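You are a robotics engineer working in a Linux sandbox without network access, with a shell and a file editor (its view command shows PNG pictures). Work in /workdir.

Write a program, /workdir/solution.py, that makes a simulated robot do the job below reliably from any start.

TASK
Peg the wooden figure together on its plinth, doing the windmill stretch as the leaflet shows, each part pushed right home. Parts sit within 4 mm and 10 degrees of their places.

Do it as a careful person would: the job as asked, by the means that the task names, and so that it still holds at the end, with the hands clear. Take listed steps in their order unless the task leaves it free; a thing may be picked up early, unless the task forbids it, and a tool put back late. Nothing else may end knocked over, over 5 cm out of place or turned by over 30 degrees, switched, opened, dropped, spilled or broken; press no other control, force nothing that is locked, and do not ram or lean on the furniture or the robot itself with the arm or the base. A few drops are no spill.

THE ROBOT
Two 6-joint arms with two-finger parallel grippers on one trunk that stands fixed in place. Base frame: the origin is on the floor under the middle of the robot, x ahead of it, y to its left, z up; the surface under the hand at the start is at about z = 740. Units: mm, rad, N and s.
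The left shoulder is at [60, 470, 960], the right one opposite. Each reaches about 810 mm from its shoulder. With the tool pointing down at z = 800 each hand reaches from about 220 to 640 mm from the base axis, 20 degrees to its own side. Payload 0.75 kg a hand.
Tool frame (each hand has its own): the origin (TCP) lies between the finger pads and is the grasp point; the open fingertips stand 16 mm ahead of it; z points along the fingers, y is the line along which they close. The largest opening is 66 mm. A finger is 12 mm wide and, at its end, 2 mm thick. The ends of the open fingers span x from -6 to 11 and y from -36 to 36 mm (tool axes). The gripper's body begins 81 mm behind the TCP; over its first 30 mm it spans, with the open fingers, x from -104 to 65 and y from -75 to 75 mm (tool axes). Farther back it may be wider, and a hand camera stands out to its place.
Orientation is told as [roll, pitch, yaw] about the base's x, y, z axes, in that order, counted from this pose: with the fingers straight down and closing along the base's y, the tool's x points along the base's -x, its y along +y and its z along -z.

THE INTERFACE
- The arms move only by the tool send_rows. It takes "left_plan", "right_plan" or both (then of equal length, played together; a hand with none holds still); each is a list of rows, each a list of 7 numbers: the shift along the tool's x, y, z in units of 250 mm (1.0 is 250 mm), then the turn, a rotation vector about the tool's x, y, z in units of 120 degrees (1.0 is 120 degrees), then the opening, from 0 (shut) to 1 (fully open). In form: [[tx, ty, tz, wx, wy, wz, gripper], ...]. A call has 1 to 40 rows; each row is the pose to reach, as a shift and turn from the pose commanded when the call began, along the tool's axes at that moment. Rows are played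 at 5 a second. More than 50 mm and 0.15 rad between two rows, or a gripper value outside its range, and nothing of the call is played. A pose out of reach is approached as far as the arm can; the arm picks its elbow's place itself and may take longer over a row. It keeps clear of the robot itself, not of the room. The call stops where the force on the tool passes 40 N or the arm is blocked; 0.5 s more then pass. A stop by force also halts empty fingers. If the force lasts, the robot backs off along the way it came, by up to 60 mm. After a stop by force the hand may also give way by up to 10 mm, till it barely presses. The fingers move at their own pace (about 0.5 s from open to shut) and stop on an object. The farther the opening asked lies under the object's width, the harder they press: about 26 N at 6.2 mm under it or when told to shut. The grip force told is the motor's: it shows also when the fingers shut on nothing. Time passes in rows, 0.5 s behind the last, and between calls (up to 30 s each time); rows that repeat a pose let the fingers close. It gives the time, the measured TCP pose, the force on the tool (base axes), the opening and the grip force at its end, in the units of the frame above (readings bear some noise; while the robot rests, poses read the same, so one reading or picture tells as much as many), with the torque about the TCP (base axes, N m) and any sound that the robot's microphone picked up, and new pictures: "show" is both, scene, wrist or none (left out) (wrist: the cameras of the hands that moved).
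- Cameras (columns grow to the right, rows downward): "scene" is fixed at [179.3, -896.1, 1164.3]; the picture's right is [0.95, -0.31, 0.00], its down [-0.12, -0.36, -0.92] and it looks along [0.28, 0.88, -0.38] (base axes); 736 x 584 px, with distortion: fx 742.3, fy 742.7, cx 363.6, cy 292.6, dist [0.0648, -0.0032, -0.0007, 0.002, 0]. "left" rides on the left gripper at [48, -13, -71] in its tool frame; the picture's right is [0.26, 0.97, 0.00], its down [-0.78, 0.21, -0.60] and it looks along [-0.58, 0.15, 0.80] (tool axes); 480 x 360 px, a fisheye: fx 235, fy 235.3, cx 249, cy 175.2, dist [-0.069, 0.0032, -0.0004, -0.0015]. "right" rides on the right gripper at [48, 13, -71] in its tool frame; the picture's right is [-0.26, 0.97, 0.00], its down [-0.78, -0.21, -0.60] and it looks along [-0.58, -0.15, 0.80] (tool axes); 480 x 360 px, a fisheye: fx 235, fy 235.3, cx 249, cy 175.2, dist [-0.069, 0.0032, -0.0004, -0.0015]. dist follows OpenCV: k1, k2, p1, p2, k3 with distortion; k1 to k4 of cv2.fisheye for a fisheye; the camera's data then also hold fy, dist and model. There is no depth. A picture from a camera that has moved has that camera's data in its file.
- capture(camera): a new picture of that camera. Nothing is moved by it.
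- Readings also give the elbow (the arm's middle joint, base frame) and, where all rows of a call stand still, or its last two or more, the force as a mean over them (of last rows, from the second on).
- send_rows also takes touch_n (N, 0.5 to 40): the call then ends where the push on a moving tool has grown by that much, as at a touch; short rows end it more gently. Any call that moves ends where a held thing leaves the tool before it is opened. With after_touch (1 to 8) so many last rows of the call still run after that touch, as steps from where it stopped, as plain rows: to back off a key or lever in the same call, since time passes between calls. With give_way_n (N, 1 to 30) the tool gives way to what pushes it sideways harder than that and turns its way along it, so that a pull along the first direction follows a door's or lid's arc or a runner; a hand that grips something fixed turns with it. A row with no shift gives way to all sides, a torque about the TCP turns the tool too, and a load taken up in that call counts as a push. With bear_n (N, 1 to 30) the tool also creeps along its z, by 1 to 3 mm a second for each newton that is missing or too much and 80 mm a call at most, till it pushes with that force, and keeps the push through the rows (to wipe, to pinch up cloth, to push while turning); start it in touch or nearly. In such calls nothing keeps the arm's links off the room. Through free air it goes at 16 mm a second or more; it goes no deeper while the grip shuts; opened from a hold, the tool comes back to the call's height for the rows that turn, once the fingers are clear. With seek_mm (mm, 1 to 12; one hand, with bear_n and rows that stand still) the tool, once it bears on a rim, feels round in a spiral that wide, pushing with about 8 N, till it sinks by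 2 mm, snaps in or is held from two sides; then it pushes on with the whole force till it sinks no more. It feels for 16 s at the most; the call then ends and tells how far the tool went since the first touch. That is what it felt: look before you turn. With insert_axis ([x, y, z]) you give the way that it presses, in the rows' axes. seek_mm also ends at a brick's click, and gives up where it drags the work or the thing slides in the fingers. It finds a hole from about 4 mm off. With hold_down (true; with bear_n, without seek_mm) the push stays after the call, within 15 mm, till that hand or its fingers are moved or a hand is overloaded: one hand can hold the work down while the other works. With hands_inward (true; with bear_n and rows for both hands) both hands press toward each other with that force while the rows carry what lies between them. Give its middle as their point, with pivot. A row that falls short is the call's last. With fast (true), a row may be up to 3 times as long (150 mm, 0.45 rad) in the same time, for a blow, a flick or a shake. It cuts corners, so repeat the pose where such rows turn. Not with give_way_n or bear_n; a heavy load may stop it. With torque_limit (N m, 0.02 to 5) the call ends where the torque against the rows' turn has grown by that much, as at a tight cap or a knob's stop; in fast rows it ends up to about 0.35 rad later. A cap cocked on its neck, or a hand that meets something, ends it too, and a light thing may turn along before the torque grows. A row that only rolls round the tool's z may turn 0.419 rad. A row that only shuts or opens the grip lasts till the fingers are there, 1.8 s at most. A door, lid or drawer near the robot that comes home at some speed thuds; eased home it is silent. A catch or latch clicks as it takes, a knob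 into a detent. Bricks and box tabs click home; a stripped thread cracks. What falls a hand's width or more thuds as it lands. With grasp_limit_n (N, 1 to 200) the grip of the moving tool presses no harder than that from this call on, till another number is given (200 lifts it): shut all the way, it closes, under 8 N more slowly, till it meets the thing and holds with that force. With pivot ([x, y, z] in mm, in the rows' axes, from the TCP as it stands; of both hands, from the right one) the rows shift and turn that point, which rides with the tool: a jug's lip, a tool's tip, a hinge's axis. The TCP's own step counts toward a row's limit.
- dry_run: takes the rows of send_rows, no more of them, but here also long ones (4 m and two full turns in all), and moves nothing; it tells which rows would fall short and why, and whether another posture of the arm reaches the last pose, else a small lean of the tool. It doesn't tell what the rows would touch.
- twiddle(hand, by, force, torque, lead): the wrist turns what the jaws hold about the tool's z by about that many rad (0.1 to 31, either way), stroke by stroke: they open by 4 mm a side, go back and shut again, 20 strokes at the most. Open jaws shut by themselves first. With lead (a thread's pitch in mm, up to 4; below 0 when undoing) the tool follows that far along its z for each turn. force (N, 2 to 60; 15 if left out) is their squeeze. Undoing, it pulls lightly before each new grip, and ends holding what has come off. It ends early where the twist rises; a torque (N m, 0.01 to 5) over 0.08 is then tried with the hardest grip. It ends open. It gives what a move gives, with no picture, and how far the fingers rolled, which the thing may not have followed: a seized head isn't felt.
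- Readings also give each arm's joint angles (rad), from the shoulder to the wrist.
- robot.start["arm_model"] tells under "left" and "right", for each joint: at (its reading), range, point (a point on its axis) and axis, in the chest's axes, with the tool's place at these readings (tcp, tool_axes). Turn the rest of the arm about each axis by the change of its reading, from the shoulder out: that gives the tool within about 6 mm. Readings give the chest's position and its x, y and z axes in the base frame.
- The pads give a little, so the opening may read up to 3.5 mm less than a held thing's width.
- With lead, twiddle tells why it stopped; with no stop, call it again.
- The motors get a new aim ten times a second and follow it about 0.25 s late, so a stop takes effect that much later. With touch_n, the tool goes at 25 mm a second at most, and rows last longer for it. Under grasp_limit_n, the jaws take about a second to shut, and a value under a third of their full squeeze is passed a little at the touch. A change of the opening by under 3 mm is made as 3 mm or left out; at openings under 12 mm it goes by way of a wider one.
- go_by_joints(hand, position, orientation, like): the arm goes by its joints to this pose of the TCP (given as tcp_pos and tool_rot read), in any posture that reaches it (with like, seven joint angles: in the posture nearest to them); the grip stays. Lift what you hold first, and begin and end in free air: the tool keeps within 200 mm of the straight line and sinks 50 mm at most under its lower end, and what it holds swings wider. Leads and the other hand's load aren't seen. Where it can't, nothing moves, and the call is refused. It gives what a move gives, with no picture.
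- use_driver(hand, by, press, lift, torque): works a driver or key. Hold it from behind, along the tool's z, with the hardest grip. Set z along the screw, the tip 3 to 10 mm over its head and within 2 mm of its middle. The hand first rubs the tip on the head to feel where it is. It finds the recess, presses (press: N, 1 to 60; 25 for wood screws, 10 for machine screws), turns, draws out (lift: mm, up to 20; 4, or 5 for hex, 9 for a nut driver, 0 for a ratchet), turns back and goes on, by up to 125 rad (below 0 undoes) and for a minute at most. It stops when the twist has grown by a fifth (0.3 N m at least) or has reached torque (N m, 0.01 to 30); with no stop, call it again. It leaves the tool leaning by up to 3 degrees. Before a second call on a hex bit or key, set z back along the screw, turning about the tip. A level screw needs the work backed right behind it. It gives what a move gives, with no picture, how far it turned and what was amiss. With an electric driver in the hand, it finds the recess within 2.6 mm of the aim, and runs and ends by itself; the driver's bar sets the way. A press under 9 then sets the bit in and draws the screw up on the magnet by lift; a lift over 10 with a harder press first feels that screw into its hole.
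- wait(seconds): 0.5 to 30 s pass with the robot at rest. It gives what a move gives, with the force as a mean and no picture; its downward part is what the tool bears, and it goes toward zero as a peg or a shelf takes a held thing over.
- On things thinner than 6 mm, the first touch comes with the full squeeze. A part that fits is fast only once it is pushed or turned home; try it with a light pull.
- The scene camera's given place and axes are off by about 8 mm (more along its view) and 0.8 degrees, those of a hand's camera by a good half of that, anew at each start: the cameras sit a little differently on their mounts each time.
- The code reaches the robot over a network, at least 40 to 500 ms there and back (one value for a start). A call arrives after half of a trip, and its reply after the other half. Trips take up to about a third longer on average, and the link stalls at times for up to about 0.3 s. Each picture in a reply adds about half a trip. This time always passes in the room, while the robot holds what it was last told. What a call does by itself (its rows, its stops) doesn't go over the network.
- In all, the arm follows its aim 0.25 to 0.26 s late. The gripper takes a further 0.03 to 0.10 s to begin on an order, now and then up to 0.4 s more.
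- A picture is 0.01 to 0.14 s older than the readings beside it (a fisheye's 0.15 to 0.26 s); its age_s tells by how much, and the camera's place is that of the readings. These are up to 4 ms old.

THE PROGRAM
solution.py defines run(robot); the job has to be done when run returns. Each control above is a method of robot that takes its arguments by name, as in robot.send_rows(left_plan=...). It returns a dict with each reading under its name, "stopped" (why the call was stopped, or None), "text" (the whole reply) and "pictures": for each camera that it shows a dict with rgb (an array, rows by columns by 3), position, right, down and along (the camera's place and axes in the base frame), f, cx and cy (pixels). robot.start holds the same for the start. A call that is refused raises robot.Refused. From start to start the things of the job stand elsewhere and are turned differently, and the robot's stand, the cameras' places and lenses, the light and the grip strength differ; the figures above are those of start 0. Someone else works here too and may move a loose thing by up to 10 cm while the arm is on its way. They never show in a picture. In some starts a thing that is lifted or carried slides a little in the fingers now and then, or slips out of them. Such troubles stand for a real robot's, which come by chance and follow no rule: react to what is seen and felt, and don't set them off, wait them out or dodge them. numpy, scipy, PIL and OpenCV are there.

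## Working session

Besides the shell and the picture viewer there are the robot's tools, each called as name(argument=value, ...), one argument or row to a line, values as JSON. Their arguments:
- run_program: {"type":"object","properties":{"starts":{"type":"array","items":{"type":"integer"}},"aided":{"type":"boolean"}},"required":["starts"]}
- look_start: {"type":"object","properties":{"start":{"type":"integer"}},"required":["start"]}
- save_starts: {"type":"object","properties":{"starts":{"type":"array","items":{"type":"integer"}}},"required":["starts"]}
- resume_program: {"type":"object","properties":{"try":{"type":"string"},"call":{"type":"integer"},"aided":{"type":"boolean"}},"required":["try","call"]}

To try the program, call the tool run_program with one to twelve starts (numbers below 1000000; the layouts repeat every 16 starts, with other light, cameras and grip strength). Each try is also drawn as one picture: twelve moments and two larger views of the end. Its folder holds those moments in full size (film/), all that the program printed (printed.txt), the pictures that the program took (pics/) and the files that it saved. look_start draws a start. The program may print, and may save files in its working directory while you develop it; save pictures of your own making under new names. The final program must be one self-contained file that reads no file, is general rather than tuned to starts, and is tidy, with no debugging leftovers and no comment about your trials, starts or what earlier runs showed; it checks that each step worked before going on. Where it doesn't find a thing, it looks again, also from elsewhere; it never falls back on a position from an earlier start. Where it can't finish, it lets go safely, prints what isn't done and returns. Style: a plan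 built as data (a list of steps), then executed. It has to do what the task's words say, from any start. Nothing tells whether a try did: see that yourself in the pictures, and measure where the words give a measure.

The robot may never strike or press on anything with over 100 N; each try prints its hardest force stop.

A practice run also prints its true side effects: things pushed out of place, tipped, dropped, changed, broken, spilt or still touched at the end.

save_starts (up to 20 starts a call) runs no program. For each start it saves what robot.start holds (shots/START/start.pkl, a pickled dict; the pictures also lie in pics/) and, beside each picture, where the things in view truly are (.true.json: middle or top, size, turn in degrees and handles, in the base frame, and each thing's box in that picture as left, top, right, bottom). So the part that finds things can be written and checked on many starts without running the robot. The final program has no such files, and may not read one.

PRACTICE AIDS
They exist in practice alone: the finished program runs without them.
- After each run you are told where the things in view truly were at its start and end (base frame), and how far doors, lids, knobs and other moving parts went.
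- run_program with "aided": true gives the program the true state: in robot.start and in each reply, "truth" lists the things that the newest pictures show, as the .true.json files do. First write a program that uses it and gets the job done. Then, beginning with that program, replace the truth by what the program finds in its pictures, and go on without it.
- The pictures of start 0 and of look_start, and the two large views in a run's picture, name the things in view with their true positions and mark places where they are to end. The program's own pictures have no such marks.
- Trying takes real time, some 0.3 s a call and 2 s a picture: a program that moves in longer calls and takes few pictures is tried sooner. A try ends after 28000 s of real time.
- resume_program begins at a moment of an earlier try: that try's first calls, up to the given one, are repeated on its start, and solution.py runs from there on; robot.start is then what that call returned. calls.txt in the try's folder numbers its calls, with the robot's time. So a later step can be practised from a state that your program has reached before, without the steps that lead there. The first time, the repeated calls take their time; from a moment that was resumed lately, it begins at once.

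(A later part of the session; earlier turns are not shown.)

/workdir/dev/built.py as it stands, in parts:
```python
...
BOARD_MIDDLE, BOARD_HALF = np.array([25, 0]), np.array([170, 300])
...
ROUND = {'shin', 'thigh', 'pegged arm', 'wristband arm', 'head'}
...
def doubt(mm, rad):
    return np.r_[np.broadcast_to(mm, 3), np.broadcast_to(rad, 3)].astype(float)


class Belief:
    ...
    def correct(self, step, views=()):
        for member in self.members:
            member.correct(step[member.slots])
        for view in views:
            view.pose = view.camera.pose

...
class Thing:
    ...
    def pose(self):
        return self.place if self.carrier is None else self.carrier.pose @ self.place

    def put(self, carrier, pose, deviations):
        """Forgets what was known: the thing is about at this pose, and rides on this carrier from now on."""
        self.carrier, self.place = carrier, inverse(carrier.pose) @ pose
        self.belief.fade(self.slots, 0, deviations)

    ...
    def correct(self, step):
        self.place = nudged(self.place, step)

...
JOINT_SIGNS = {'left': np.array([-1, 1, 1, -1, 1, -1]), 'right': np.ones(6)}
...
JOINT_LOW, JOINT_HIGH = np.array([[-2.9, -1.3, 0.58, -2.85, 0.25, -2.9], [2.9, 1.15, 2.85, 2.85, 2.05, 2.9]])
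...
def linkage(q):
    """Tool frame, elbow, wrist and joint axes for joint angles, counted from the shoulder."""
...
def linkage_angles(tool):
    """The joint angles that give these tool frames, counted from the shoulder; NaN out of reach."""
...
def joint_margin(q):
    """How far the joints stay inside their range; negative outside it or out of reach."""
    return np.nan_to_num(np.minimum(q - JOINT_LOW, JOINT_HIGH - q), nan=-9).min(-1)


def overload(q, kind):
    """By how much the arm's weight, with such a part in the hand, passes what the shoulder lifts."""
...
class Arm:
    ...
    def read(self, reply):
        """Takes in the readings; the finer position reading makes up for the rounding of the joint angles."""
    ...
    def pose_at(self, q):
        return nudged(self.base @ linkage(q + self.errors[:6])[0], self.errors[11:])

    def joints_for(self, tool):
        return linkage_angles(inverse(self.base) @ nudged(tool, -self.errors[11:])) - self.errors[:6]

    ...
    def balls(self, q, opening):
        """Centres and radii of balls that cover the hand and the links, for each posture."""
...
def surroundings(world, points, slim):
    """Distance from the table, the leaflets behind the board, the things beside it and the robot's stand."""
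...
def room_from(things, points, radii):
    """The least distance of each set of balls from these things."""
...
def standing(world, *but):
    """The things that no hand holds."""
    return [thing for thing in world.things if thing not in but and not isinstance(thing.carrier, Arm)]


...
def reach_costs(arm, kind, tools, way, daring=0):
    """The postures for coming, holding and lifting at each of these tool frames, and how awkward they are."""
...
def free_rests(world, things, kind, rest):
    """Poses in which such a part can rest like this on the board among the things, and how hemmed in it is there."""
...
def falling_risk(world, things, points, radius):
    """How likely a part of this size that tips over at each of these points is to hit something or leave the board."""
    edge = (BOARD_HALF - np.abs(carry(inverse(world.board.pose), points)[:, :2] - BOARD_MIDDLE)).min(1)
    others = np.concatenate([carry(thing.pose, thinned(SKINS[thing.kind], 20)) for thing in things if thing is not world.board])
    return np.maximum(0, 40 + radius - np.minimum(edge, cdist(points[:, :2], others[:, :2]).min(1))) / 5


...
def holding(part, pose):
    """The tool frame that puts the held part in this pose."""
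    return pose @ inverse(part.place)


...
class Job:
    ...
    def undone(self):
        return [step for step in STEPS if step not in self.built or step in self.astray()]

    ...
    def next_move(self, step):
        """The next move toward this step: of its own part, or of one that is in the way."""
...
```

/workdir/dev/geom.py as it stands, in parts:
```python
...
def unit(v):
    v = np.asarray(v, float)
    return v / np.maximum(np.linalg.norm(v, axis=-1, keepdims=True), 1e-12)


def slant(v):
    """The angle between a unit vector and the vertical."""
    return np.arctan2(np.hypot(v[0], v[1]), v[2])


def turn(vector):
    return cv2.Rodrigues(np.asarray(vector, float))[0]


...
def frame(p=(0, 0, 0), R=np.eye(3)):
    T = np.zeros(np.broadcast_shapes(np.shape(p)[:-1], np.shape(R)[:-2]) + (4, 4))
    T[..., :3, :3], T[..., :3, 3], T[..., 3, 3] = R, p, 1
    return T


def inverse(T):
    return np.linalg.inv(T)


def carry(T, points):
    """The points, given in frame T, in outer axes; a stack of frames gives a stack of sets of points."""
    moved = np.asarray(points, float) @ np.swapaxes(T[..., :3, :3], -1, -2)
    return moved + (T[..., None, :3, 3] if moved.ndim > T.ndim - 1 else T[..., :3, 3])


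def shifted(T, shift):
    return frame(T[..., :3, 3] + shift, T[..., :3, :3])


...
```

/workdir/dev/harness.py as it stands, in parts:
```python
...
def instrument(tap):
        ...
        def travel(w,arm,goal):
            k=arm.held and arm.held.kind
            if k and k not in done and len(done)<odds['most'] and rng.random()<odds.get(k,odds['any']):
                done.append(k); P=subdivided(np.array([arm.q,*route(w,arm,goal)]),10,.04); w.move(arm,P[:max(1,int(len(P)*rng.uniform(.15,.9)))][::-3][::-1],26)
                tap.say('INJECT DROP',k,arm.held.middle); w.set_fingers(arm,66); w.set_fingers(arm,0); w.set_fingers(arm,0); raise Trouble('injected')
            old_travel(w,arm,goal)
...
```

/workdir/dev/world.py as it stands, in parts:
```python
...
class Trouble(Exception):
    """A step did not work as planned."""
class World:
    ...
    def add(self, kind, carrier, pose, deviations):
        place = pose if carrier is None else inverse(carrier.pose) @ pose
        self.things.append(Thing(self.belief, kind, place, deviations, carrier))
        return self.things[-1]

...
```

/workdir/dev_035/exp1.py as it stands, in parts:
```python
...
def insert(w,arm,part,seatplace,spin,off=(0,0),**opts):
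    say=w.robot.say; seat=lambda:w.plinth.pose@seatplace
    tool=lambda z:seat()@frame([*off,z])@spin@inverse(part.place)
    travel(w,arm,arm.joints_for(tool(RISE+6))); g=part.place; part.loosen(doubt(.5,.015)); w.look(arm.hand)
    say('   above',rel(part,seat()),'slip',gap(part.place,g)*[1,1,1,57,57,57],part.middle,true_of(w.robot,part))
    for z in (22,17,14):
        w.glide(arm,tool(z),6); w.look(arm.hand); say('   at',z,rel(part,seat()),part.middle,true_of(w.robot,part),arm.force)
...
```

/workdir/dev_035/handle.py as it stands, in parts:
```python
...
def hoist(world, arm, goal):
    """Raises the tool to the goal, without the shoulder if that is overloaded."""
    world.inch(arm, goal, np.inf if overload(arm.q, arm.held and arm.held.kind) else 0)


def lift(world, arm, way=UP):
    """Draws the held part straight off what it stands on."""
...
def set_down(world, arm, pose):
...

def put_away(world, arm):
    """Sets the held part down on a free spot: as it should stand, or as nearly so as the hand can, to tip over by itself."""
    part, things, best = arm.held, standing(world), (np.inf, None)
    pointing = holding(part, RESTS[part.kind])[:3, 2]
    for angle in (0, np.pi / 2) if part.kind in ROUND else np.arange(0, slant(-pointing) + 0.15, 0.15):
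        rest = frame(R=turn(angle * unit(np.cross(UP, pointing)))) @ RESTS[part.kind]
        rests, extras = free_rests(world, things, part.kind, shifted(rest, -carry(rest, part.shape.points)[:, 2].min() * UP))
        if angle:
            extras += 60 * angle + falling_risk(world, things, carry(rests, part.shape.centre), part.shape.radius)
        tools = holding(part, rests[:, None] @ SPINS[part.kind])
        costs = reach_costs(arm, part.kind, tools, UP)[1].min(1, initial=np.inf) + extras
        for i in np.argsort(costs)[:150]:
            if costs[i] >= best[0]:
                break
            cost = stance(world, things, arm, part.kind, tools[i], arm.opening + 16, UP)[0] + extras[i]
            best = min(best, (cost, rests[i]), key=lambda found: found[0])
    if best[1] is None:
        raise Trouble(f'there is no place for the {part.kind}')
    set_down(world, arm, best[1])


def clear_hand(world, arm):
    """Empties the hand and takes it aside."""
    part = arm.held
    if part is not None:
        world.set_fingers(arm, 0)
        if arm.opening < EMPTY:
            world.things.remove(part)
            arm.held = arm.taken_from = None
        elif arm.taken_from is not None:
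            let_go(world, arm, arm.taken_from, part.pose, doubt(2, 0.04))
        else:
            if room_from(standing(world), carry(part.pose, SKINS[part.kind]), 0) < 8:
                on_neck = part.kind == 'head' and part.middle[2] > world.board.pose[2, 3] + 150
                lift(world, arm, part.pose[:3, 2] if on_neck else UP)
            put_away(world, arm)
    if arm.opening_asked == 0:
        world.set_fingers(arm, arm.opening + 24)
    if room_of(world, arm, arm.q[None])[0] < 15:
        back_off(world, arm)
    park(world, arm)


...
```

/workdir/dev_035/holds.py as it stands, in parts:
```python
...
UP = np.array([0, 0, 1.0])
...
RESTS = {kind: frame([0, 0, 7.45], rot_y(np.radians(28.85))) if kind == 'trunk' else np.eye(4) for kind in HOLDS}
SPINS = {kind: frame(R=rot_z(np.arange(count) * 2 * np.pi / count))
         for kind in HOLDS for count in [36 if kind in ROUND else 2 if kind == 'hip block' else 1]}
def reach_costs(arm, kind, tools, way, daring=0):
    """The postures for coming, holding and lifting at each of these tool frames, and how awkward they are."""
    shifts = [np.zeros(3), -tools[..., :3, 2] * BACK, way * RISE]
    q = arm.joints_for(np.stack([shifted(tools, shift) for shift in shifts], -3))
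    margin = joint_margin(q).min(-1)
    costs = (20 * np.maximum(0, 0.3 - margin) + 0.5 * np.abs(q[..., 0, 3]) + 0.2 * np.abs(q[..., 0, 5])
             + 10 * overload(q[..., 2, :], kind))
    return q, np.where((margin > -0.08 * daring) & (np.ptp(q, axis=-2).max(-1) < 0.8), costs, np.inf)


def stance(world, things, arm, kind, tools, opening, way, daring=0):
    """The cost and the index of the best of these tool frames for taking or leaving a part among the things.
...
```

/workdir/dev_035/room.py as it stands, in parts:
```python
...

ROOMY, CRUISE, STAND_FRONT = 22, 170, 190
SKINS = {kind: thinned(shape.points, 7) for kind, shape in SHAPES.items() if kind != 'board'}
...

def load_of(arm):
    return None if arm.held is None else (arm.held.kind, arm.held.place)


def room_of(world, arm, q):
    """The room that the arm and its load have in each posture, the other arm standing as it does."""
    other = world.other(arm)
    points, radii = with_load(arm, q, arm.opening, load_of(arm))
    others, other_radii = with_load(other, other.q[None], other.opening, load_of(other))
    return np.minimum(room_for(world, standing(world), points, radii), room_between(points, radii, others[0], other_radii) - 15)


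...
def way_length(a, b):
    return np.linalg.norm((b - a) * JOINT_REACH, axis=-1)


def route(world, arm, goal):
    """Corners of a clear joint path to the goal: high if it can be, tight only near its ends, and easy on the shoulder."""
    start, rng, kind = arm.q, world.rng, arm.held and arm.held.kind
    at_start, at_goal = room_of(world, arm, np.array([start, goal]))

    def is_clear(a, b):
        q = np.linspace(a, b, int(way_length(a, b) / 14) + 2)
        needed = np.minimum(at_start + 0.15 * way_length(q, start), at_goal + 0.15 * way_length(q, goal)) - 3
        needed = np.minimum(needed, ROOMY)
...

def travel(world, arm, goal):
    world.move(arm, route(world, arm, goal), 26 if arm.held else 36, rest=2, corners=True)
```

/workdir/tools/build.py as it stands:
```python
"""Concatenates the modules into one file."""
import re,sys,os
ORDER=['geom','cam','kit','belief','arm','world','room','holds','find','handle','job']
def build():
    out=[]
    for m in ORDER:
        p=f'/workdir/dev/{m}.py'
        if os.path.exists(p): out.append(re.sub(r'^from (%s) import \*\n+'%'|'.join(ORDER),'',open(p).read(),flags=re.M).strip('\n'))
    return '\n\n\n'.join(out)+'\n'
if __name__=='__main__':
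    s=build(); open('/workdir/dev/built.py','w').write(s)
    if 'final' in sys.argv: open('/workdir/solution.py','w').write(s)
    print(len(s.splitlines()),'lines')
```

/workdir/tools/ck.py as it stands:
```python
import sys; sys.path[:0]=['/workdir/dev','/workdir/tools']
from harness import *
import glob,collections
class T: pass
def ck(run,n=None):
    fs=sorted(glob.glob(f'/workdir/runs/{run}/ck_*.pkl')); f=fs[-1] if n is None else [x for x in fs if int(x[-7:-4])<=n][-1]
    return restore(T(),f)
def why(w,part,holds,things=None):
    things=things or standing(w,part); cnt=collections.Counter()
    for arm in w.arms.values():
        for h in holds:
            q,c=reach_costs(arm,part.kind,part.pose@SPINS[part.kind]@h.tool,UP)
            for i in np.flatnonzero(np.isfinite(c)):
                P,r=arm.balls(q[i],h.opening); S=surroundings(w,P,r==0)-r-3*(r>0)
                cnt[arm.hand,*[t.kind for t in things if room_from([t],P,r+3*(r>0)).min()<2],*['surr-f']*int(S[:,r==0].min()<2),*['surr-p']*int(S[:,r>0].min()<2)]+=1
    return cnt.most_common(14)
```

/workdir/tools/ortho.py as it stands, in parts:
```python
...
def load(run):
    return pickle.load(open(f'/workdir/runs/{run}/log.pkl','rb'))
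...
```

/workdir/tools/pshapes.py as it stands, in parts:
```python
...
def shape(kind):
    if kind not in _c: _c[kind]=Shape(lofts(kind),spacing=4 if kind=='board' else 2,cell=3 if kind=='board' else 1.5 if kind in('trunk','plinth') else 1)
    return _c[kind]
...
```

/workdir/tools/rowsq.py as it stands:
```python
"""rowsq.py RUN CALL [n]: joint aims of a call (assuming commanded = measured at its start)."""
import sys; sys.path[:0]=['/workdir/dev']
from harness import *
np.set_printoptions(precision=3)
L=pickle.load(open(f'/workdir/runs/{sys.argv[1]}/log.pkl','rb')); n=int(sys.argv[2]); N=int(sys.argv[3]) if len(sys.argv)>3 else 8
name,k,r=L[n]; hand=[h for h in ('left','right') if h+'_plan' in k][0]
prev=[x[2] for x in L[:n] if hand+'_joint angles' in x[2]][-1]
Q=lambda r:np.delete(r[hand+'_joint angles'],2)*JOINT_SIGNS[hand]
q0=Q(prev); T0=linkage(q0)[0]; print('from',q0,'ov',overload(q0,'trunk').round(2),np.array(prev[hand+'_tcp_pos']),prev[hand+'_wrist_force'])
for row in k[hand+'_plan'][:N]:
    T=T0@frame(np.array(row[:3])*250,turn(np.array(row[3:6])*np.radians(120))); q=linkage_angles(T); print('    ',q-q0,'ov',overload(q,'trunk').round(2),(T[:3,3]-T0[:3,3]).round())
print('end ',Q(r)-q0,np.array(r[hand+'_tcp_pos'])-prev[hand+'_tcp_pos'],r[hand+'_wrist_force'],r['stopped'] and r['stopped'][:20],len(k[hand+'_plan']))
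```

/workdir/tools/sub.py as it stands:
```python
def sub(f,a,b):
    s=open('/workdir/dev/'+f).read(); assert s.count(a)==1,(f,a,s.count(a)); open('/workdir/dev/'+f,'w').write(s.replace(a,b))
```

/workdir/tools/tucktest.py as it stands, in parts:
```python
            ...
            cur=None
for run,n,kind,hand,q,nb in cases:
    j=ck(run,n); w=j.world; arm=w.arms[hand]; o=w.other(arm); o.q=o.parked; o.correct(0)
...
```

```bash
cd /workdir; cat > /tmp/a.py <<'E'
import sys; sys.path[:0]=['/workdir/dev']
from harness import *
import glob,re
np.set_printoptions(precision=2)
for d in sorted(glob.glob('/workdir/runs/03[236]_*')):
    if not os.path.exists(d+'/log.pkl'): continue
    L=pickle.load(open(d+'/log.pkl','rb')); prev=L[0][2]
    for n,(name,k,r) in enumerate(L):
        if name=='send_rows':
            hand=[h for h in ('left','right') if h+'_plan' in k][0]; Q=lambda r:np.delete(r[hand+'_joint angles'],2)*JOINT_SIGNS[hand]
            q0=Q(prev); T0=linkage(q0)[0]; kind='trunk' if k[hand+'_plan'][0][6]<.01 and prev[hand+'_gripper_width']>58 else None
            qs=np.array([q0]+[linkage_angles(T0@frame(np.array(row[:3])*250,turn(np.array(row[3:6])*np.radians(120)))) for row in k[hand+'_plan']])
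            i=np.flatnonzero(qs[:,1]<q0[1]-.05)
            if len(i) and overload(q0,kind)>0.35:
                i=i[0]; qq=qs[i:i+5].copy(); qq[:,1]=q0[1]
                print(d[-11:],n,hand[0],kind,'q',q0[1:5],'ov0 %.2f'%overload(q0,kind),'row',i,overload(qq,kind),'dq1 %.2f'%(Q(r)[1]-q0[1]),'BLOCKED' if r['stopped'] and 'blocked' in r['stopped'] else '')
        if 'left_joint angles' in r: prev=r
E
python3 /tmp/a.py
```

```text
032_start34 513 r trunk q [ 0.98  0.93 -0.81  1.07] ov0 0.77 row 1 [0.74 0.71 0.67 0.64 0.6 ] dq1 -0.94 
033_start54 553 l trunk q [0.9  1.21 1.3  0.79] ov0 0.45 row 9 [0.02 0.06 0.1  0.14 0.14] dq1 -0.07 
033_start54 592 r trunk q [ 0.96  0.83 -0.39  1.06] ov0 0.94 row 2 [0.93 0.92 0.92 0.91 0.9 ] dq1 -0.48 
033_start57 479 l trunk q [0.91 0.88 0.12 1.36] ov0 0.36 row 11 [0.04 0.05 0.05 0.06 0.07] dq1 -0.19 
033_start57 515 r trunk q [ 0.87  1.04 -0.42  1.02] ov0 0.38 row 9 [0.08 0.14 0.2  0.26 0.32] dq1 -0.46 
033_start58 525 r trunk q [ 1.    0.76 -0.02  0.97] ov0 1.23 row 1 [1.15 1.1  1.05 1.01 0.96] dq1 -0.01 BLOCKED
033_start58 531 r trunk q [ 0.99  0.7  -0.16  1.17] ov0 1.09 row 2 [1.09 1.09 1.1  1.1  1.1 ] dq1 -0.47 
033_start60 675 l trunk q [0.86 0.98 0.15 1.09] ov0 0.42 row 17 [0.   0.   0.   0.   0.01] dq1 -0.08 
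033_start62 469 l trunk q [0.88 0.95 0.23 1.17] ov0 0.40 row 8 [0.   0.08 0.17 0.25 0.32] dq1 -0.16 
036_start65 508 l trunk q [1.03 0.94 1.06 0.9 ] ov0 1.04 row 1 [1.04 1.03 1.03 1.02 1.01] dq1 -0.00 BLOCKED
036_start65 510 l trunk q [1.03 0.87 0.97 1.01] ov0 1.04 row 14 [0.   0.   0.01 0.03 0.05] dq1 -0.44 
036_start65 587 r trunk q [ 0.89  0.99 -0.43  1.12] ov0 0.42 row 2 [0.41 0.4  0.39 0.38 0.36] dq1 -0.56 
036_start72 446 r trunk q [ 1.1   0.79 -1.11  1.03] ov0 1.27 row 1 [1.13 1.02 0.9  0.78 0.65] dq1 -0.01 BLOCKED
036_start72 452 r trunk q [ 1.1   0.76 -1.04  1.17] ov0 1.14 row 1 [1.1  1.05 1.01 0.97 0.92] dq1 -0.00 BLOCKED
036_start72 454 r trunk q [ 1.1   0.75 -1.02  1.29] ov0 0.99 row 21 [0.16 0.21 0.25 0.3  0.35] dq1 -0.29 
036_start72 502 r trunk q [ 0.93  0.88 -0.1   1.16] ov0 0.66 row 9 [0. 0. 0. 0. 0.] dq1 -0.79 
036_start75 483 r trunk q [ 0.97  0.94 -0.89  1.05] ov0 0.80 row 1 [0.77 0.74 0.71 0.68 0.65] dq1 -0.00 BLOCKED
036_start75 485 r trunk q [ 0.97  0.91 -0.85  1.19] ov0 0.68 row 10 [0. 0. 0. 0. 0.] dq1 -0.38 
036_start77 489 r trunk q [ 0.96  0.97 -0.86  1.02] ov0 0.74 row 1 [0.71 0.68 0.65 0.61 0.58] dq1 -0.92 
036_start78 452 l trunk q [0.89 0.95 0.24 1.19] ov0 0.40 row 8 [0.08 0.16 0.24 0.32 0.4 ] dq1 -0.19 
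036_start91 484 r trunk q [ 0.98  0.95 -0.88  1.04] ov0 0.79 row 1 [0.76 0.73 0.7  0.67 0.64] dq1 -0.00 BLOCKED
036_start91 486 r trunk q [ 0.97  0.91 -0.84  1.17] ov0 0.70 row 1 [0.67 0.63 0.59 0.56 0.52] dq1 -0.01 BLOCKED
036_start91 488 r trunk q [ 0.97  0.9  -0.67  1.26] ov0 0.54 row 11 [0.02 0.02 0.03 0.03 0.03] dq1 -0.35 
```

```bash
cd /workdir; p(){ awk -v a=$2 -v b=$3 '{n=substr($1,2)+0} n>=a&&n<=b' runs/036_start$1/notes.txt | cut -c1-210; echo; }; p 91 520 537; p 91 588 620 | grep -v inch;  ls runs/036_start91/ck*
```

```text
[521]    look 138/169 trunk mid[369.1 -17.5 789.2] grip[-0.1  1.1  0.6 -1.1  0.1  0.6] true [367 -15 789] yaw60 tilt29 foot696 
[521]    holds 64.8 grip [28.0, 27.6]
[522]    inch [ 0.5 -0.   0.5 -0.4  0.3  0.1] dq [ -0.8   0.8 -15.1   0.4  23.2  -3. ] ov0.0
[523]    inch [ 0.6  0.2 -1.6 -0.6  0.4 -0.3] dq [ 0.1  0.2 -7.8  0.  11.3  7. ] ov0.0
[524]    inch [-0.2  1.3  0.4 -1.4  0.8  0.3] dq [  3.5   1.3 -29.1  -2.1  44.2  -7. ] ov0.0
[525]    inch [ -1.7  -1.9 -11.   -0.8   1.1  -0.5] dq [ -4.4 -29.6  25.4  10.8  -2.8   5. ] ov0.0
[526]    look 141/169 trunk mid[367.3 -19.9 810. ] grip[-0.1  1.2  0.6 -1.2  0.   0.6] true [365 -17 810] yaw60 tilt30 foot716 
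[526]  - bring
[527]    STOP stopped in row 6 (right hand): the held thing left the tool; the commanded pose is now the measured one
[527] TROUBLE the right arm stopped: stopped in row 6 (right hand): the held thing left the tool; the commanded pose is now the measured one
[531]    look    BAD trunk:0/107
[531] INSPECT
[533]    look    BAD trunk:6/128
[535]    look    BAD trunk:8/148
[537]    look    BAD trunk:0/101
[537]    REFIT 0.54
[537]    REFIT 0.63
[537]    judge right shoe [  0.7   0.7   1.5  -4.7 -16.6  -3.8]
[537]    REFIT 0.78
[537]    REFIT 0.74
[537]    REFIT 0.76
[537]    REFIT 0.75
[537]    REFIT 0.41
[537]    REFIT 0.87
[537]    REFIT 0.06
[537]    judge trunk None
[537]    find trunk 1.17 3 views [368.6 -17.  787.6] tilt 30 true [365 -15 789] yaw60 tilt29 foot696
[537] == take trunk right tilt 25  at (33, 0, 50) t=837 -> seat

[592]    look 81/88 wristband arm mid[ 558.4 -433.6  840.5] grip[-1.  -0.4 -0.8  0.   0.4 -0.7] true [ 558 -429  841] yaw0 tilt1 foot777 
[592]  - bring
[593]    STOP stopped in row 9 (right hand): the held thing left the tool; the commanded pose is now the measured one
[593]    TEXT ['heard: thud']
[593] TROUBLE the right arm stopped: stopped in row 9 (right hand): the held thing left the tool; the commanded pose is now the measured one
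[597]    look    BAD wristb:0/70
[597] INSPECT
[599]    look    
[601]    look    BAD wristb:3/116
[603]    look    BAD wristb:0/70
[603]    REFIT 0.57
[603]    REFIT 0.67
[603]    judge right shoe [ 0.5  0.  -3.  -1.3 -0.9 -1. ]
[603]    REFIT 0.73
[603]    REFIT 0.75
[603]    REFIT 0.75
[603]    REFIT 0.75
[603]    REFIT 0.37
[603]    REFIT 0.88
[603]    REFIT 0.82
[603]    REFIT 0.03
[603]    judge wristband arm None
[603]    find wristband arm 1.27 3 views [ 494.7 -573.2  752. ] tilt 91 true [ 493 -569  753] yaw75 tilt91 foot734
[603]    plan wristband arm inf 0 legs 2s
[603] == take wristband arm right tilt 75  at (0, 0, 14) t=956 -> any
[605]    look 101/111 wristband arm mid[ 492.7 -573.4  751.8] tilt90.2 true [ 493 -569  753] yaw75 tilt91 foot734 
[607]    look 77/106 wristband arm mid[ 492.6 -573.3  751.9] tilt90.0 true [ 493 -569  753] yaw75 tilt91 foot734 
[609]    look 73/114 wristband arm mid[ 492.6 -573.3  752.1] tilt90.0 true [ 493 -569  753] yaw75 tilt91 foot734 
[611]    look 84/107 wristband arm mid[ 492.6 -573.3  752.3] tilt90.0 true [ 493 -569  753] yaw75 tilt91 foot734 
[614]    look 64/101 wristband arm mid[ 492.2 -572.9  752.3] grip[-0.1  0.8 -1.5 -0.3  0.2 -0.9] true [ 492 -568  752] yaw78 tilt91 foot733 
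[614]    holds 24.5 grip [28.2, 28.3]
[619]    look 77/101 wristband arm mid[ 488.7 -572.   781.3] grip[ 0.4 -0.7 -1.9 -0.1  0.3 -1.9] true [ 488 -568  781] yaw78 tilt91 foot762 
[619] PUT AWAY
[619] TROUBLE there is no place for the wristband arm
[620] PUT AWAY
[620] TROUBLE there is no place for the wristband arm

runs/036_start91/ck_021.pkl
runs/036_start91/ck_085.pkl
runs/036_start91/ck_116.pkl
runs/036_start91/ck_158.pkl
runs/036_start91/ck_209.pkl
runs/036_start91/ck_246.pkl
runs/036_start91/ck_283.pkl
runs/036_start91/ck_314.pkl
runs/036_start91/ck_348.pkl
runs/036_start91/ck_389.pkl
runs/036_start91/ck_427.pkl
runs/036_start91/ck_468.pkl
runs/036_start91/ck_511.pkl
runs/036_start91/ck_530.pkl
runs/036_start91/ck_577.pkl
runs/036_start91/ck_596.pkl
runs/036_start91/ck_621.pkl
runs/036_start91/ck_624.pkl
```

```bash
cd /workdir; p(){ awk -v a=$2 -v b=$3 '{n=substr($1,2)+0} n>=a&&n<=b' runs/036_start$1/notes.txt | cut -c1-210; echo; }; p 67 123 146;  python3 tools/rowsq.py 036_start67 142 6; ls runs/036_start67/ov | sed -n '/^13/p;/^14/p' | tr '\n' ' '
```

```text
[124]    look 65/86 17/33 shoe mid[551.8 -76.6 783.9] rel[-0.2  0.5  0.2  0.3 -0.4 -1.9] true [551 -91 784] yaw-3 tilt0 foot767 
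[125]    look    
[125] == take shoe right tilt 10  at (0, 0, 32.2) t=248 -> [ 400.5 -299.9  748.1]
[127]    look 59/86 shoe mid[ 351.7 -125.4  760.9] tilt24.8 true [ 351 -138  762] yaw89 tilt23 foot740 
[129]    look 55/82 shoe mid[ 351.7 -125.4  760.8] tilt24.4 true [ 351 -138  762] yaw89 tilt23 foot740 
[131]    look 57/88 shoe mid[ 351.7 -125.3  760.7] tilt24.0 true [ 351 -138  762] yaw89 tilt23 foot740 
[132]    inch [-0.2 -1.3 -0.8 -0.7 -0.1 -0.1] dq [ -2.9  -0.1  -0.1  10.2  10.7 -24. ] ov0.0
[133]    look 41/87 shoe mid[ 351.6 -125.3  760.7] tilt23.8 true [ 351 -139  762] yaw90 tilt23 foot740 
[136]    look 43/75 shoe mid[ 352.  -126.5  760.8] grip[-0.4 -0.2 -0.3 -0.7  0.  -1.1] true [ 352 -139  763] yaw90 tilt24 foot740 
[136]    holds 6.5 grip [30.4, 30.0]
[137]    inch [-0.9 -0.9 -1.4 -0.8 -0.2 -0.1] dq [ 4.9 -0.5 -4.1  4.9 19.1 -7. ] ov0.0
[138]    inch [-1.   1.8 -0.5 -1.5 -0.3 -0.6] dq [  6.5  -0.  -22.   20.9  32.1 -20. ] ov0.0
[139]    inch [-0.6  2.2 -0.2 -2.4 -0.8 -1.6] dq [  6.2   0.1 -19.5  12.2  40.2  -8. ] ov0.0
[140]    inch [-0.1 -0.5  0.2 -0.2 -0.5 -0.2] dq [-13.5 -75.   44.2  11.2 -32.  -35. ] ov0.0
[141]    look 53/74 shoe mid[ 351.8 -126.7  793.5] grip[-0.4 -0.  -0.7 -0.2  0.1 -1.4] true [ 351 -140  794] yaw90 tilt24 foot772 
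[141]  - bring
[142]    STOP stopped in row 4 (right hand): the held thing left the tool; the commanded pose is now the measured one
[142]    TEXT ['heard: thud, thud']
[142] TROUBLE the right arm stopped: stopped in row 4 (right hand): the held thing left the tool; the commanded pose is now the measured one
[146]    look    
[146]    find shoe 0.44 1 views [310.1  78.3 757.8] tilt 106 true [551 -91 784] yaw-3 tilt0 foot767
[146]    find shoe 0.42 1 views [ 695.6 -549.1  767.8] tilt 104 true [551 -91 784] yaw-3 tilt0 foot767

from [ 1.147  0.506  1.85  -0.897  0.827  2.236] ov 0.0 [ 345.6 -115.8  821. ] [0.9, 3.9, -2.3]
     [ 0.    -0.038 -0.046  0.028  0.058 -0.053] ov 0.0 [ 7.  7. 29.]
     [ 0.    -0.077 -0.076  0.057  0.111 -0.105] ov 0.0 [ 9.  9. 53.]
     [ 0.001 -0.115 -0.105  0.085  0.163 -0.158] ov 0.0 [11. 10. 78.]
     [ 0.    -0.154 -0.135  0.114  0.215 -0.21 ] ov 0.0 [ 12.   9. 102.]
     [ 0.    -0.192 -0.165  0.142  0.267 -0.263] ov 0.0 [ 11.   8. 126.]
     [ 0.    -0.231 -0.194  0.171  0.319 -0.315] ov 0.0 [  9.   5. 150.]
end  [-0.002 -0.132 -0.098  0.103  0.168 -0.183] [ 9.3  6.3 81.5] [-0.9, -0.7, -1.9] stopped in row 4 (ri 30
131_0.jpg 133_0.jpg 136_0.jpg 141_0.jpg 146_0.jpg 148_0.jpg 
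```

```bash
cd /workdir; cat > tools/drops.py <<'E'
import sys; sys.path[:0]=['/workdir/dev']
from harness import *
import glob,re
for d in sorted(glob.glob('/workdir/runs/0[3-9]*')):
    if not os.path.exists(d+'/log.pkl') or not os.path.exists(d+'/notes.txt') or d.split('/')[-1][:3]<sys.argv[1]: continue
    N=open(d+'/notes.txt').read().split('\n'); L=None; cur=None; takes=0
    for i,l in enumerate(N):
        m=re.match(r'\[(\d+)\] == take (.*?) (left|right) tilt (\S+) (flip)? ?at (\(.*?\))',l)
        if m: cur=m; takes+=1
        if '   holds' in l: nh=int(l[1:l.index(']')]); hl=l.split()[2:]
        if 'TROUBLE' in l and 'left the' in l:
            n=int(l[1:l.index(']')]); L=L or pickle.load(open(d+'/log.pkl','rb')); h=cur[3]
            if not L[n][2]: continue
            a=[x[2] for x in L[:nh+1] if h+'_tcp_pos' in x[2]][-1]; b=L[n][2]
            print(d[-11:],n,'take#',takes,cur[2],cur[4],cur[5] or '',cur[6],' '.join(hl),'dt %.1f'%(b['time']-a['time']),'calls',n-nh,'moved',(np.array(b[h+'_tcp_pos'])-a[h+'_tcp_pos']).round(),(b['stopped'] or '')[11:17])
E
python3 tools/drops.py 030
```

```text
033_start62 128 take# 2 shoe 30  (0, 0, 32.2) 6.6 grip [27.0, 27.4] dt 10.7 calls 6 moved [-21. -12. 166.] row 7 
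033_start63 377 take# 8 hip block 20  (0, 0, 19) 47.2 grip [22.0, 21.9] dt 11.7 calls 6 moved [ -7.   6. 227.] row 10
036_start67 142 take# 3 shoe 10  (0, 0, 32.2) 6.5 grip [30.4, 30.0] dt 9.0 calls 6 moved [  9.   5. 114.] row 4 
036_start91 527 take# 13 trunk 35  (33, 0, 50) 64.8 grip [28.0, 27.6] dt 9.9 calls 6 moved [ -3.  -1. 152.] row 6 
036_start91 593 take# 15 wristband arm 45  (0, 0, 62) 19.5 grip [27.9, 28.4] dt 11.0 calls 6 moved [ -3.   1. 186.] row 9 
```

```bash
cd /workdir; cat > /tmp/a.py <<'E'
import sys; sys.path.insert(0,'/workdir/tools')
from ck import *
j=ck('036_start91',621); world=w=j.world; arm=w.arms['right']; part=arm.held; things=standing(w)
print(part.place[:3,3],part.place[:3,2],arm.opening)
pointing = holding(part, RESTS[part.kind])[:3, 2]; print(pointing)
for angle in (0,np.pi/2):
    rest = frame(R=turn(angle * unit(np.cross(UP, pointing)))) @ RESTS[part.kind]
    rests, extras = free_rests(world, things, part.kind, shifted(rest, -carry(rest, part.shape.points)[:, 2].min() * UP))
    if angle: extras += 60 * angle + falling_risk(world, things, carry(rests, part.shape.centre), part.shape.radius)
    tools = holding(part, rests[:, None] @ SPINS[part.kind])
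    costs = reach_costs(arm, part.kind, tools, UP)[1].min(1, initial=np.inf) + extras
    print(angle,len(rests),np.isfinite(costs).sum())
    cnt=collections.Counter()
    for i in np.argsort(costs)[:150:5]:
        q,c=reach_costs(arm,part.kind,tools[i],UP)
        for k in np.flatnonzero(np.isfinite(c)):
            P,r=arm.balls(q[k],arm.opening+16); S=surroundings(w,P,r==0)-r-3*(r>0)
            cnt[*[t.kind for t in things if room_from([t],P,r+3*(r>0)).min()<2],*['surr-f%.0f'%S[:,r==0].min()]*int(S[:,r==0].min()<2),*['surr-p']*int(S[:,r>0].min()<2)]+=1
    print(cnt.most_common(8))
E
python3 /tmp/a.py
```

```text
[16.9 -0.7 11.8] [-1.   0.  -0.3] 24.5
[-0.  -1.  -0.3]
0 297 281
[(('board', 'surr-p'), 79), (('board', 'plinth', 'hip block', 'pegged arm', 'thigh', 'shin', 'shin', 'shoe', 'shoe', 'thigh', 'trunk', 'surr-p'), 21), (('board', 'plinth', 'surr-p'), 21), (('board', 'head', 'surr-p'), 18), (('surr-p',), 16), (('board', 'plinth', 'head', 'surr-p'), 9), (('surr-f-36', 'surr-p'), 7), (('board', 'plinth', 'pegged arm', 'head', 'trunk', 'surr-p'), 6)]
1.5707963267948966 1246 1102
[(('board', 'surr-f1'), 36), (('board', 'surr-f-8'), 19), (('board',), 16), (('board', 'surr-f-2'), 16), (('board', 'surr-f-3'), 13), (('board', 'surr-f-5'), 12), (('board', 'surr-f-6'), 11), (('board', 'surr-f-11', 'surr-p'), 9)]
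```

```bash
cd /workdir; python3 - <<'E'
s=open('/workdir/dev/room.py').read()
a=s.index('def route(world, arm, goal):'); b=s.index('def travel(')
new='''def inward(world, points):
    """The level shifts that bring these points over the inner part of the board, where what falls stays on the table."""
    local = carry(inverse(world.board.pose), points)[..., :2] - BOARD_MIDDLE
    return (np.clip(local, INSET - BOARD_HALF, BOARD_HALF - INSET) - local) @ world.board.pose[:3, :2].T


def ways_out(world, arm, q):
    """Postures with the tool drawn up and back from where q has it, and, with a load, in over the board."""
    tool = arm.pose_at(q)
    shifts = [np.array([0, 0, up]) - back * tool[:3, 2] for back in (0, 50, 110) for up in (0, 50, 110, 190)]
    shift = inward(world, tool[:3, 3])
    if arm.held is not None and shift.any():
        shifts += [np.array([0, 0, up]) + share * shift for share in (0.5, 1) for up in (0, 25, 50, 80, 120)]
    return [way for way in arm.joints_for(shifted(tool, np.array(shifts[1:]))) if joint_margin(way) > -0.05]


def tucked(world, arm, q):
    """Roomy postures with the shoulder angle of q: some close by, and some in which the shoulder can lift."""
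    sizes = world.rng.uniform(0.2, 1, (1500, 1)) * (0.25, 0, 0.3, 0.9, 0.8, 0.4)
    near = np.clip(q + world.rng.normal(size=sizes.shape) * sizes, JOINT_LOW, JOINT_HIGH)
    near[:, 1], postures = q[1], []
    for weight in (0, 4000):
        best = near[np.argsort(way_length(near, q) + weight * overload(near, kind_held(arm)))[:200:2]]
        postures.extend(best[room_of(world, arm, best) > ROOMY][::2][:10])
    return postures


def way_costs(world, arm, postures, strain):
    """The cost of going straight from each posture to each other one, the shoulder lifting no more overload than strain."""
    def awkwardness(q):
        at = arm.pose_at(q)[..., :3, 3]
        height = at[..., 2] - world.board.pose[2, 3]
        if arm.held is None:
            return np.maximum(0, CRUISE - height) / 20
        return np.maximum(0, CRUISE + 60 - height) / 20 + np.linalg.norm(inward(world, at), axis=-1) * np.abs(height) / 300

    a, b = np.broadcast_arrays(postures[:, None], postures)
    ends = awkwardness(postures)
    awkward = (ends[:, None] + ends + 4 * awkwardness((a + b) / 2)) / 6
    toil = np.max([overload(q, kind_held(arm)) for q in (a, (a + b) / 2, b)], 0) * ((a - b)[..., 1] > 0.01)
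    return np.where(toil > strain, np.inf, way_length(a, b) * (1 + awkward) + 20000 * toil + 60)


def route(world, arm, goal):
    """Corners of a clear joint path to the goal: high if it can be, tight only near its ends, and easy on the shoulder."""
    start, rng = arm.q, world.rng
    at_start, at_goal = room_of(world, arm, np.array([start, goal]))

    def is_clear(a, b):
        q = np.linspace(a, b, int(way_length(a, b) / 14) + 2)
        needed = np.minimum(at_start + 0.15 * way_length(q, start), at_goal + 0.15 * way_length(q, goal)) - 3
        needed = np.minimum(needed, ROOMY)
        return all((room_of(world, arm, q[i::3]) >= needed[i::3]).all() for i in range(min(3, len(q))))

    nodes, checked = [start, goal, *ways_out(world, arm, start), *ways_out(world, arm, goal)], {}
    for extra, strain in ((0, 0.2), (20, 0.2), (20, 0.25), (40, 0.4), (80, 0.6), (100, np.inf)):
        for end in (start, goal):
            if overload(end, kind_held(arm)) > 0:
                nodes.extend(tucked(world, arm, end))
        if extra:
            centres = np.linspace(start, goal, 5)[rng.integers(5, size=extra * 2)] - (0, 0.35, 0, 0, 0, 0)
            fresh = np.clip(centres + rng.normal(size=centres.shape) * (0.3, 0.35, 0.4, 0.4, 0.4, 0.4), JOINT_LOW, JOINT_HIGH)
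            nodes.extend(fresh[room_of(world, arm, fresh) > ROOMY][:extra])
        postures = np.array(nodes)
        costs = way_costs(world, arm, postures, strain)
        for _ in range(120):
            for pair, clear in checked.items():
                if not clear:
                    costs[pair] = costs[pair[::-1]] = np.inf
            far, before = dijkstra(costs.T, indices=1, return_predecessors=True)
            if np.isinf(far[0]):
                break
            order = [0]
            while order[-1] != 1:
                order.append(before[order[-1]])
            for pair in zip(order[:-1], order[1:]):
                if pair not in checked:
                    checked[pair] = is_clear(*postures[list(pair)])
                if not checked[pair]:
                    break
            else:
                return postures[order[1:]]
    raise Trouble(f'there is no clear way for the {arm.hand} arm')


'''
s=s[:a]+new+s[b:]
s=s.replace('ROOMY, CRUISE, STAND_FRONT = 22, 170, 190','ROOMY, CRUISE, INSET, STAND_FRONT = 22, 170, 80, 190')
s=s.replace('''def load_of(arm):''','''def kind_held(arm):
    return None if arm.held is None else arm.held.kind


def load_of(arm):''')
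open('/workdir/dev/room.py','w').write(s)
import sys; sys.path.insert(0,'/workdir/tools')
from sub import sub
sub('handle.py','overload(arm.q, arm.held and arm.held.kind)','overload(arm.q, kind_held(arm))')
E
python3 tools/build.py; python3 tools/tucktest.py
```

```text
2473 lines
032_start34 497 trunk right ov 0.77 room 21 ['0.00/4/45', '0.00/4/28', '0.00/3/46', '0.00/4/34'] 0.7s
033_start54 109 shoe right ov 0.12 room 18 ['0.00/2/18', '0.00/2/13', '0.00/2/16', '0.00/2/22'] 0.2s
033_start54 198 shin right ov 0.20 room 27 ['0.01/4/25', '0.00/4/13', '0.00/4/29', '0.00/4/24'] 0.2s
033_start54 528 trunk left ov 0.45 room 22 ['0.00/4/17', '0.00/4/47', '0.00/4/13', '0.00/3/27'] 0.5s
033_start54 574 trunk right ov 0.94 room 27 ['0.13/7/58', '0.12/8/82', '0.00/7/86', '0.03/7/75'] 2.0s
033_start57 457 trunk left ov 0.36 room 27 ['0.00/2/28', '0.00/2/28', '0.00/2/28', '0.02/2/28'] 0.4s
033_start57 499 trunk right ov 0.38 room 22 ['0.00/6/60', '0.02/6/41', '0.00/6/39', '0.00/6/39'] 1.2s
033_start58 509 trunk right ov 1.23 room 22 ['none', 'none', '0.19/6/81', '0.13/5/69'] 9.6s
033_start60 655 trunk left ov 0.42 room 12 ['0.00/5/28', '0.01/5/28', '0.00/5/28', '0.00/5/29'] 0.5s
033_start60 695 trunk right ov 0.35 room 26 ['0.06/6/44', '0.15/5/33', '0.26/4/35', '0.16/5/36'] 1.6s
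033_start62 454 trunk left ov 0.40 room 25 ['0.00/4/28', '0.01/3/28', '0.00/3/31', '0.00/4/28'] 0.5s
033_start62 488 trunk right ov 0.25 room 16 ['0.20/3/40', '0.25/2/33', '0.00/4/57', '0.21/3/41'] 1.4s
033_start63 471 trunk left ov 0.30 room 20 ['0.00/4/23', '0.00/4/15', '0.00/3/7', '0.00/4/31'] 0.5s
036_start65 204 shin right ov 0.24 room 27 ['0.00/4/33', '0.00/5/28', '0.00/5/25', '0.00/7/30'] 0.3s
036_start65 312 thigh right ov 0.13 room 26 ['0.00/4/18', '0.00/5/18', '0.00/4/19', '0.00/4/14'] 0.3s
036_start65 491 trunk left ov 1.04 room 21 ['0.03/5/34', '0.00/5/59', '0.00/5/62', '0.00/5/53'] 0.5s
036_start65 534 trunk left ov 0.25 room 19 ['0.00/5/57', '0.17/5/44', '0.00/5/66', '0.00/5/54'] 0.9s
036_start65 571 trunk right ov 0.42 room 23 ['0.00/7/42', '0.00/7/35', '0.00/7/31', '0.00/7/31'] 0.7s
036_start67 50 hip block right ov 0.24 room 27 ['0.24/3/28', '0.24/3/33', '0.24/3/40', '0.24/3/41'] 0.6s
036_start68 481 trunk left ov 0.30 room 20 ['0.00/4/41', '0.00/4/28', '0.00/4/29', '0.00/4/19'] 0.5s
036_start72 277 thigh right ov 0.18 room 24 ['0.00/5/26', '0.01/4/31', '0.18/3/5', '0.14/4/10'] 0.3s
036_start72 430 trunk right ov 1.27 room 19 ['0.15/4/55', '0.13/4/18', '0.11/5/39', '0.00/4/80'] 0.6s
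036_start72 485 trunk right ov 0.66 room 19 ['0.02/5/64', '0.02/5/76', '0.00/5/78', '0.00/5/78'] 0.6s
036_start75 466 trunk right ov 0.80 room 20 ['0.00/4/44', '0.01/3/26', '0.00/4/48', '0.00/3/36'] 0.7s
036_start77 473 trunk right ov 0.74 room 19 ['0.01/4/36', '0.00/4/58', '0.00/2/46', '0.00/2/54'] 0.6s
036_start78 208 shin right ov 0.14 room 26 ['0.00/3/28', '0.00/3/18', '0.00/3/20', '0.00/3/18'] 0.2s
036_start78 430 trunk left ov 0.40 room 26 ['0.01/4/32', '0.00/4/28', '0.00/4/28', '0.00/3/35'] 0.5s
036_start78 471 trunk right ov 0.23 room 17 ['0.18/3/40', '0.23/2/33', '0.18/3/40', '0.20/3/38'] 1.1s
036_start91 469 trunk right ov 0.79 room 21 ['0.00/4/48', '0.00/4/28', '0.00/4/38', '0.00/3/43'] 0.9s
```

```bash
cd /workdir; cat > /tmp/e.py <<'E'
import sys; sys.path.insert(0,'/workdir/tools')
from sub import sub
sub('room.py','for _ in range(120):','for _ in range(100 + 6 * extra):')
sub('room.py','''            for pair, clear in checked.items():
                if not clear:
                    costs[pair] = costs[pair[::-1]] = np.inf
            far, before''','''            for pair in blocked:
                costs[pair] = costs[pair[::-1]] = np.inf
            far, before''')
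sub('room.py','''                if pair not in checked:
                    checked[pair] = is_clear(*postures[list(pair)])
                if not checked[pair]:
                    break
''','''                if pair not in clear and not is_clear(*postures[list(pair)]):
                    blocked.add(pair)
                    break
                clear.add(pair)
''')
sub('room.py','''    nodes, checked = [start, goal, *ways_out(world, arm, start), *ways_out(world, arm, goal)], {}''','''    nodes, clear, blocked = [start, goal, *ways_out(world, arm, start), *ways_out(world, arm, goal)], set(), set()''')
sub('holds.py','''    margin = joint_margin(q).min(-1)
    costs = (20 * np.maximum(0, 0.3 - margin) + 0.5 * np.abs(q[..., 0, 3]) + 0.2 * np.abs(q[..., 0, 5])
             + 10 * overload(q[..., 2, :], kind))''','''    margin, toil = joint_margin(q).min(-1), overload(q[..., 2, :], kind)
    costs = 20 * np.maximum(0, 0.3 - margin) + 0.5 * np.abs(q[..., 0, 3]) + 0.2 * np.abs(q[..., 0, 5]) + 10 * toil * (1 + toil / 2)''')
s=open('/workdir/dev/handle.py').read()
a=s.index('def put_away('); b=s.index('def clear_hand(')
new='''def spare_rest(world, arm, daring):
    """A free spot for the held part: as it should stand, or as nearly so as the hand can, to tip over by itself."""
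    part, things, best = arm.held, standing(world), (np.inf, None)
    pointing = holding(part, RESTS[part.kind])[:3, 2]
    for angle in (0, np.pi / 2) if part.kind in ROUND else np.arange(0, slant(-pointing) + 0.15, 0.15):
        rest = frame(R=turn(angle * unit(np.cross(UP, pointing)))) @ RESTS[part.kind]
        height = 12 * max(0, daring - 1) - carry(rest, part.shape.points)[:, 2].min()
        rests, extras = free_rests(world, things, part.kind, shifted(rest, height * UP))
        if angle or daring > 1:
            extras += 60 * angle + falling_risk(world, things, carry(rests, part.shape.centre), part.shape.radius)
        tools = holding(part, rests[:, None] @ SPINS[part.kind])
        costs = reach_costs(arm, part.kind, tools, UP)[1].min(1, initial=np.inf) + extras
        for i in np.argsort(costs)[:150]:
            if costs[i] >= best[0]:
                break
            cost = stance(world, things, arm, part.kind, tools[i], arm.opening + 16, UP, min(daring, 1))[0] + extras[i]
            best = min(best, (cost, rests[i]), key=lambda found: found[0])
    return best[1]


def put_away(world, arm):
    """Sets the held part down on a free spot; if need be with little room, or from just above the board."""
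    for daring in (0, 0.7, 1.5, 2.5):
        rest = spare_rest(world, arm, daring)
        if rest is not None:
            return set_down(world, arm, rest)
    raise Trouble(f'there is no place for the {arm.held.kind}')


'''
open('/workdir/dev/handle.py','w').write(s[:a]+new+s[b:])
E
python3 /tmp/e.py; python3 tools/build.py; sed -i 's/^for run,n,kind,hand,q,nb in cases:/for run,n,kind,hand,q,nb in [c for c in cases if len(sys.argv)<2 or c[0] in sys.argv]:/' tools/tucktest.py; python3 tools/tucktest.py 033_start58; cat > /tmp/a.py <<'E'
import sys; sys.path.insert(0,'/workdir/tools')
from ck import *
j=ck('036_start91',621); w=j.world; arm=w.arms['right']
for d in (0,.7,1.5):
    t=time.time(); r=spare_rest(w,arm,d); print(d,r is not None and ((inverse(w.board.pose)@r)[:3,3],r[:3,2]),time.time()-t)
# routes from the near edge
j=ck('036_start67',125); w=j.world; arm=w.arms['right']; leg=j.next_move(j.undone()[0]); part=leg.part
arm.q=arm.joints_for(shifted(part.pose@leg.spin@leg.hold.tool,32*UP)); arm.correct(0); part.put(arm,shifted(part.pose,32*UP),doubt(1,.01)); arm.held=part; arm.opening=7
g=arm.joints_for(holding(part,shifted(leg.rest,38*UP)))
R=route(w,arm,g); print(carry(inverse(w.board.pose),arm.pose_at(np.array([arm.q,*R]))[:,:3,3]).round())
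for run,n in (('036_start75',139),('036_start75',222),('036_start77',559),('036_start72',116),('036_start72',62)):
    j=ck(run,n); w=j.world; leg=j.next_move(j.undone()[0]); part=leg.part; arm=leg.arm
    arm.q=arm.joints_for(shifted(part.pose@leg.spin@leg.hold.tool,32*UP)); arm.correct(0); part.put(arm,shifted(part.pose,32*UP),doubt(1,.01)); arm.held=part; arm.opening=leg.hold.width
    _,b=stance(w,standing(w),arm,part.kind,holding(part,leg.rest@SPINS[part.kind]),40,leg.rest[:3,2],1)
    g=arm.joints_for(holding(part,shifted(leg.rest,38*leg.rest[:3,2])@SPINS[part.kind][b])); t=time.time()
    R=route(w,arm,g); print(part.kind,carry(inverse(w.board.pose),arm.pose_at(np.array([arm.q,*R]))[:,:3,3]).round().astype(int).tolist(),'%.1f'%(time.time()-t))
E
python3 /tmp/a.py
```

```text
2479 lines
033_start58 509 trunk right ov 1.23 room 22 ['0.04/8/127', '0.14/5/84', '0.19/6/81', '0.13/5/69'] 7.1s
0 False 6.633297681808472
0.7 (array([  19.5, -211.9,   12.6]), array([0.9, 0.5, 0. ])) 3.265631914138794
1.5 (array([  19.5, -211.9,   18.6]), array([0.9, 0.5, 0. ])) 3.6664912700653076
[[-169.    0.   70.]
 [ -65.    0.  120.]
 [ -65.    0.  190.]
 [ -65. -188.  203.]
 [ -65. -188.  133.]
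 [-111. -188.   83.]]
shin [[-7, -111, 83], [74, 1, 217], [56, 31, 131]] 0.0
thigh [[-143, -143, 85], [12, -2, 295], [54, 33, 200]] 0.0
head [[-142, -193, 63], [52, -201, 191], [-65, -169, 433], [-140, -1, 271], [-140, -1, 221]] 3.1
shin [[-99, -167, 83], [-65, -167, 133], [-65, -167, 203], [62, -4, 356], [55, 31, 131]] 0.1
shoe [[-142, -244, 53], [-103, -232, 133], [-65, -220, 173], [51, -33, 268], [51, -33, 188], [51, -33, 78]] 0.1
```

```bash
cd /workdir; cat > /tmp/e.py <<'E'
import sys; sys.path.insert(0,'/workdir/tools')
from sub import sub
sub('room.py','for up in (0, 50, 110, 190)]','for up in (0, 50, 95, 140, 200)]')
sub('room.py','for up in (0, 25, 50, 80, 120)]','for up in (0, 25, 50, 95, 140)]')
sub('room.py','''        height = at[..., 2] - world.board.pose[2, 3]
        if arm.held is None:
            return np.maximum(0, CRUISE - height) / 20
        return np.maximum(0, CRUISE + 60 - height) / 20 + np.linalg.norm(inward(world, at), axis=-1) * np.abs(height) / 300

''','''        height = at[..., 2] - hang - world.board.pose[2, 3]
        exposure = np.maximum(0, height - CRUISE) / 30 + np.linalg.norm(inward(world, at), axis=-1) * np.abs(height + 20) / 300
        return np.maximum(0, CRUISE - height) / 20 + exposure * (arm.held is not None)

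    hang = 0 if arm.held is None else arm.pose[2, 3] - carry(arm.held.pose, SKINS[arm.held.kind])[:, 2].min()
''')
sub('room.py','ROOMY, CRUISE, INSET, STAND_FRONT = 22, 170, 80, 190','ROOMY, CRUISE, INSET, STAND_FRONT = 22, 168, 80, 190')
sub('room.py','high if it can be, tight only near its ends, and easy on the shoulder','above the parts, tight only near its ends, and easy on the shoulder')
E
python3 /tmp/e.py; python3 tools/build.py; python3 /tmp/a.py | tail -11
```

```text
2479 lines
[[-169.    0.   70.]
 [ -65.    0.  120.]
 [ -65.    0.  210.]
 [ -65. -188.  223.]
 [ -65. -188.  133.]
 [-111. -188.   83.]]
shin [[-7, -111, 83], [-7, -111, 223], [56, 31, 226], [56, 31, 131]] 0.1
thigh [[-143, -143, 85], [35, 17, 243], [54, 33, 200]] 0.0
head [[-142, -193, 63], [52, -201, 191], [-65, -169, 433], [-140, -1, 271], [-140, -1, 221]] 3.4
shin [[-99, -167, 83], [-65, -167, 133], [-65, -167, 223], [62, -4, 306], [55, 31, 131]] 0.1
shoe [[-142, -244, 53], [-103, -232, 148], [-65, -220, 193], [51, -33, 173], [51, -33, 78]] 0.2
```

```bash
cd /workdir; echo "{'most':2,'any':0.17,'trunk':0.5}" > dev/drops.txt; sed -i 's/rng.uniform(.15,.9)/rng.uniform(.3,.92)**2/' dev/harness.py; cp -r dev dev_037
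```

```text
(no output)
```

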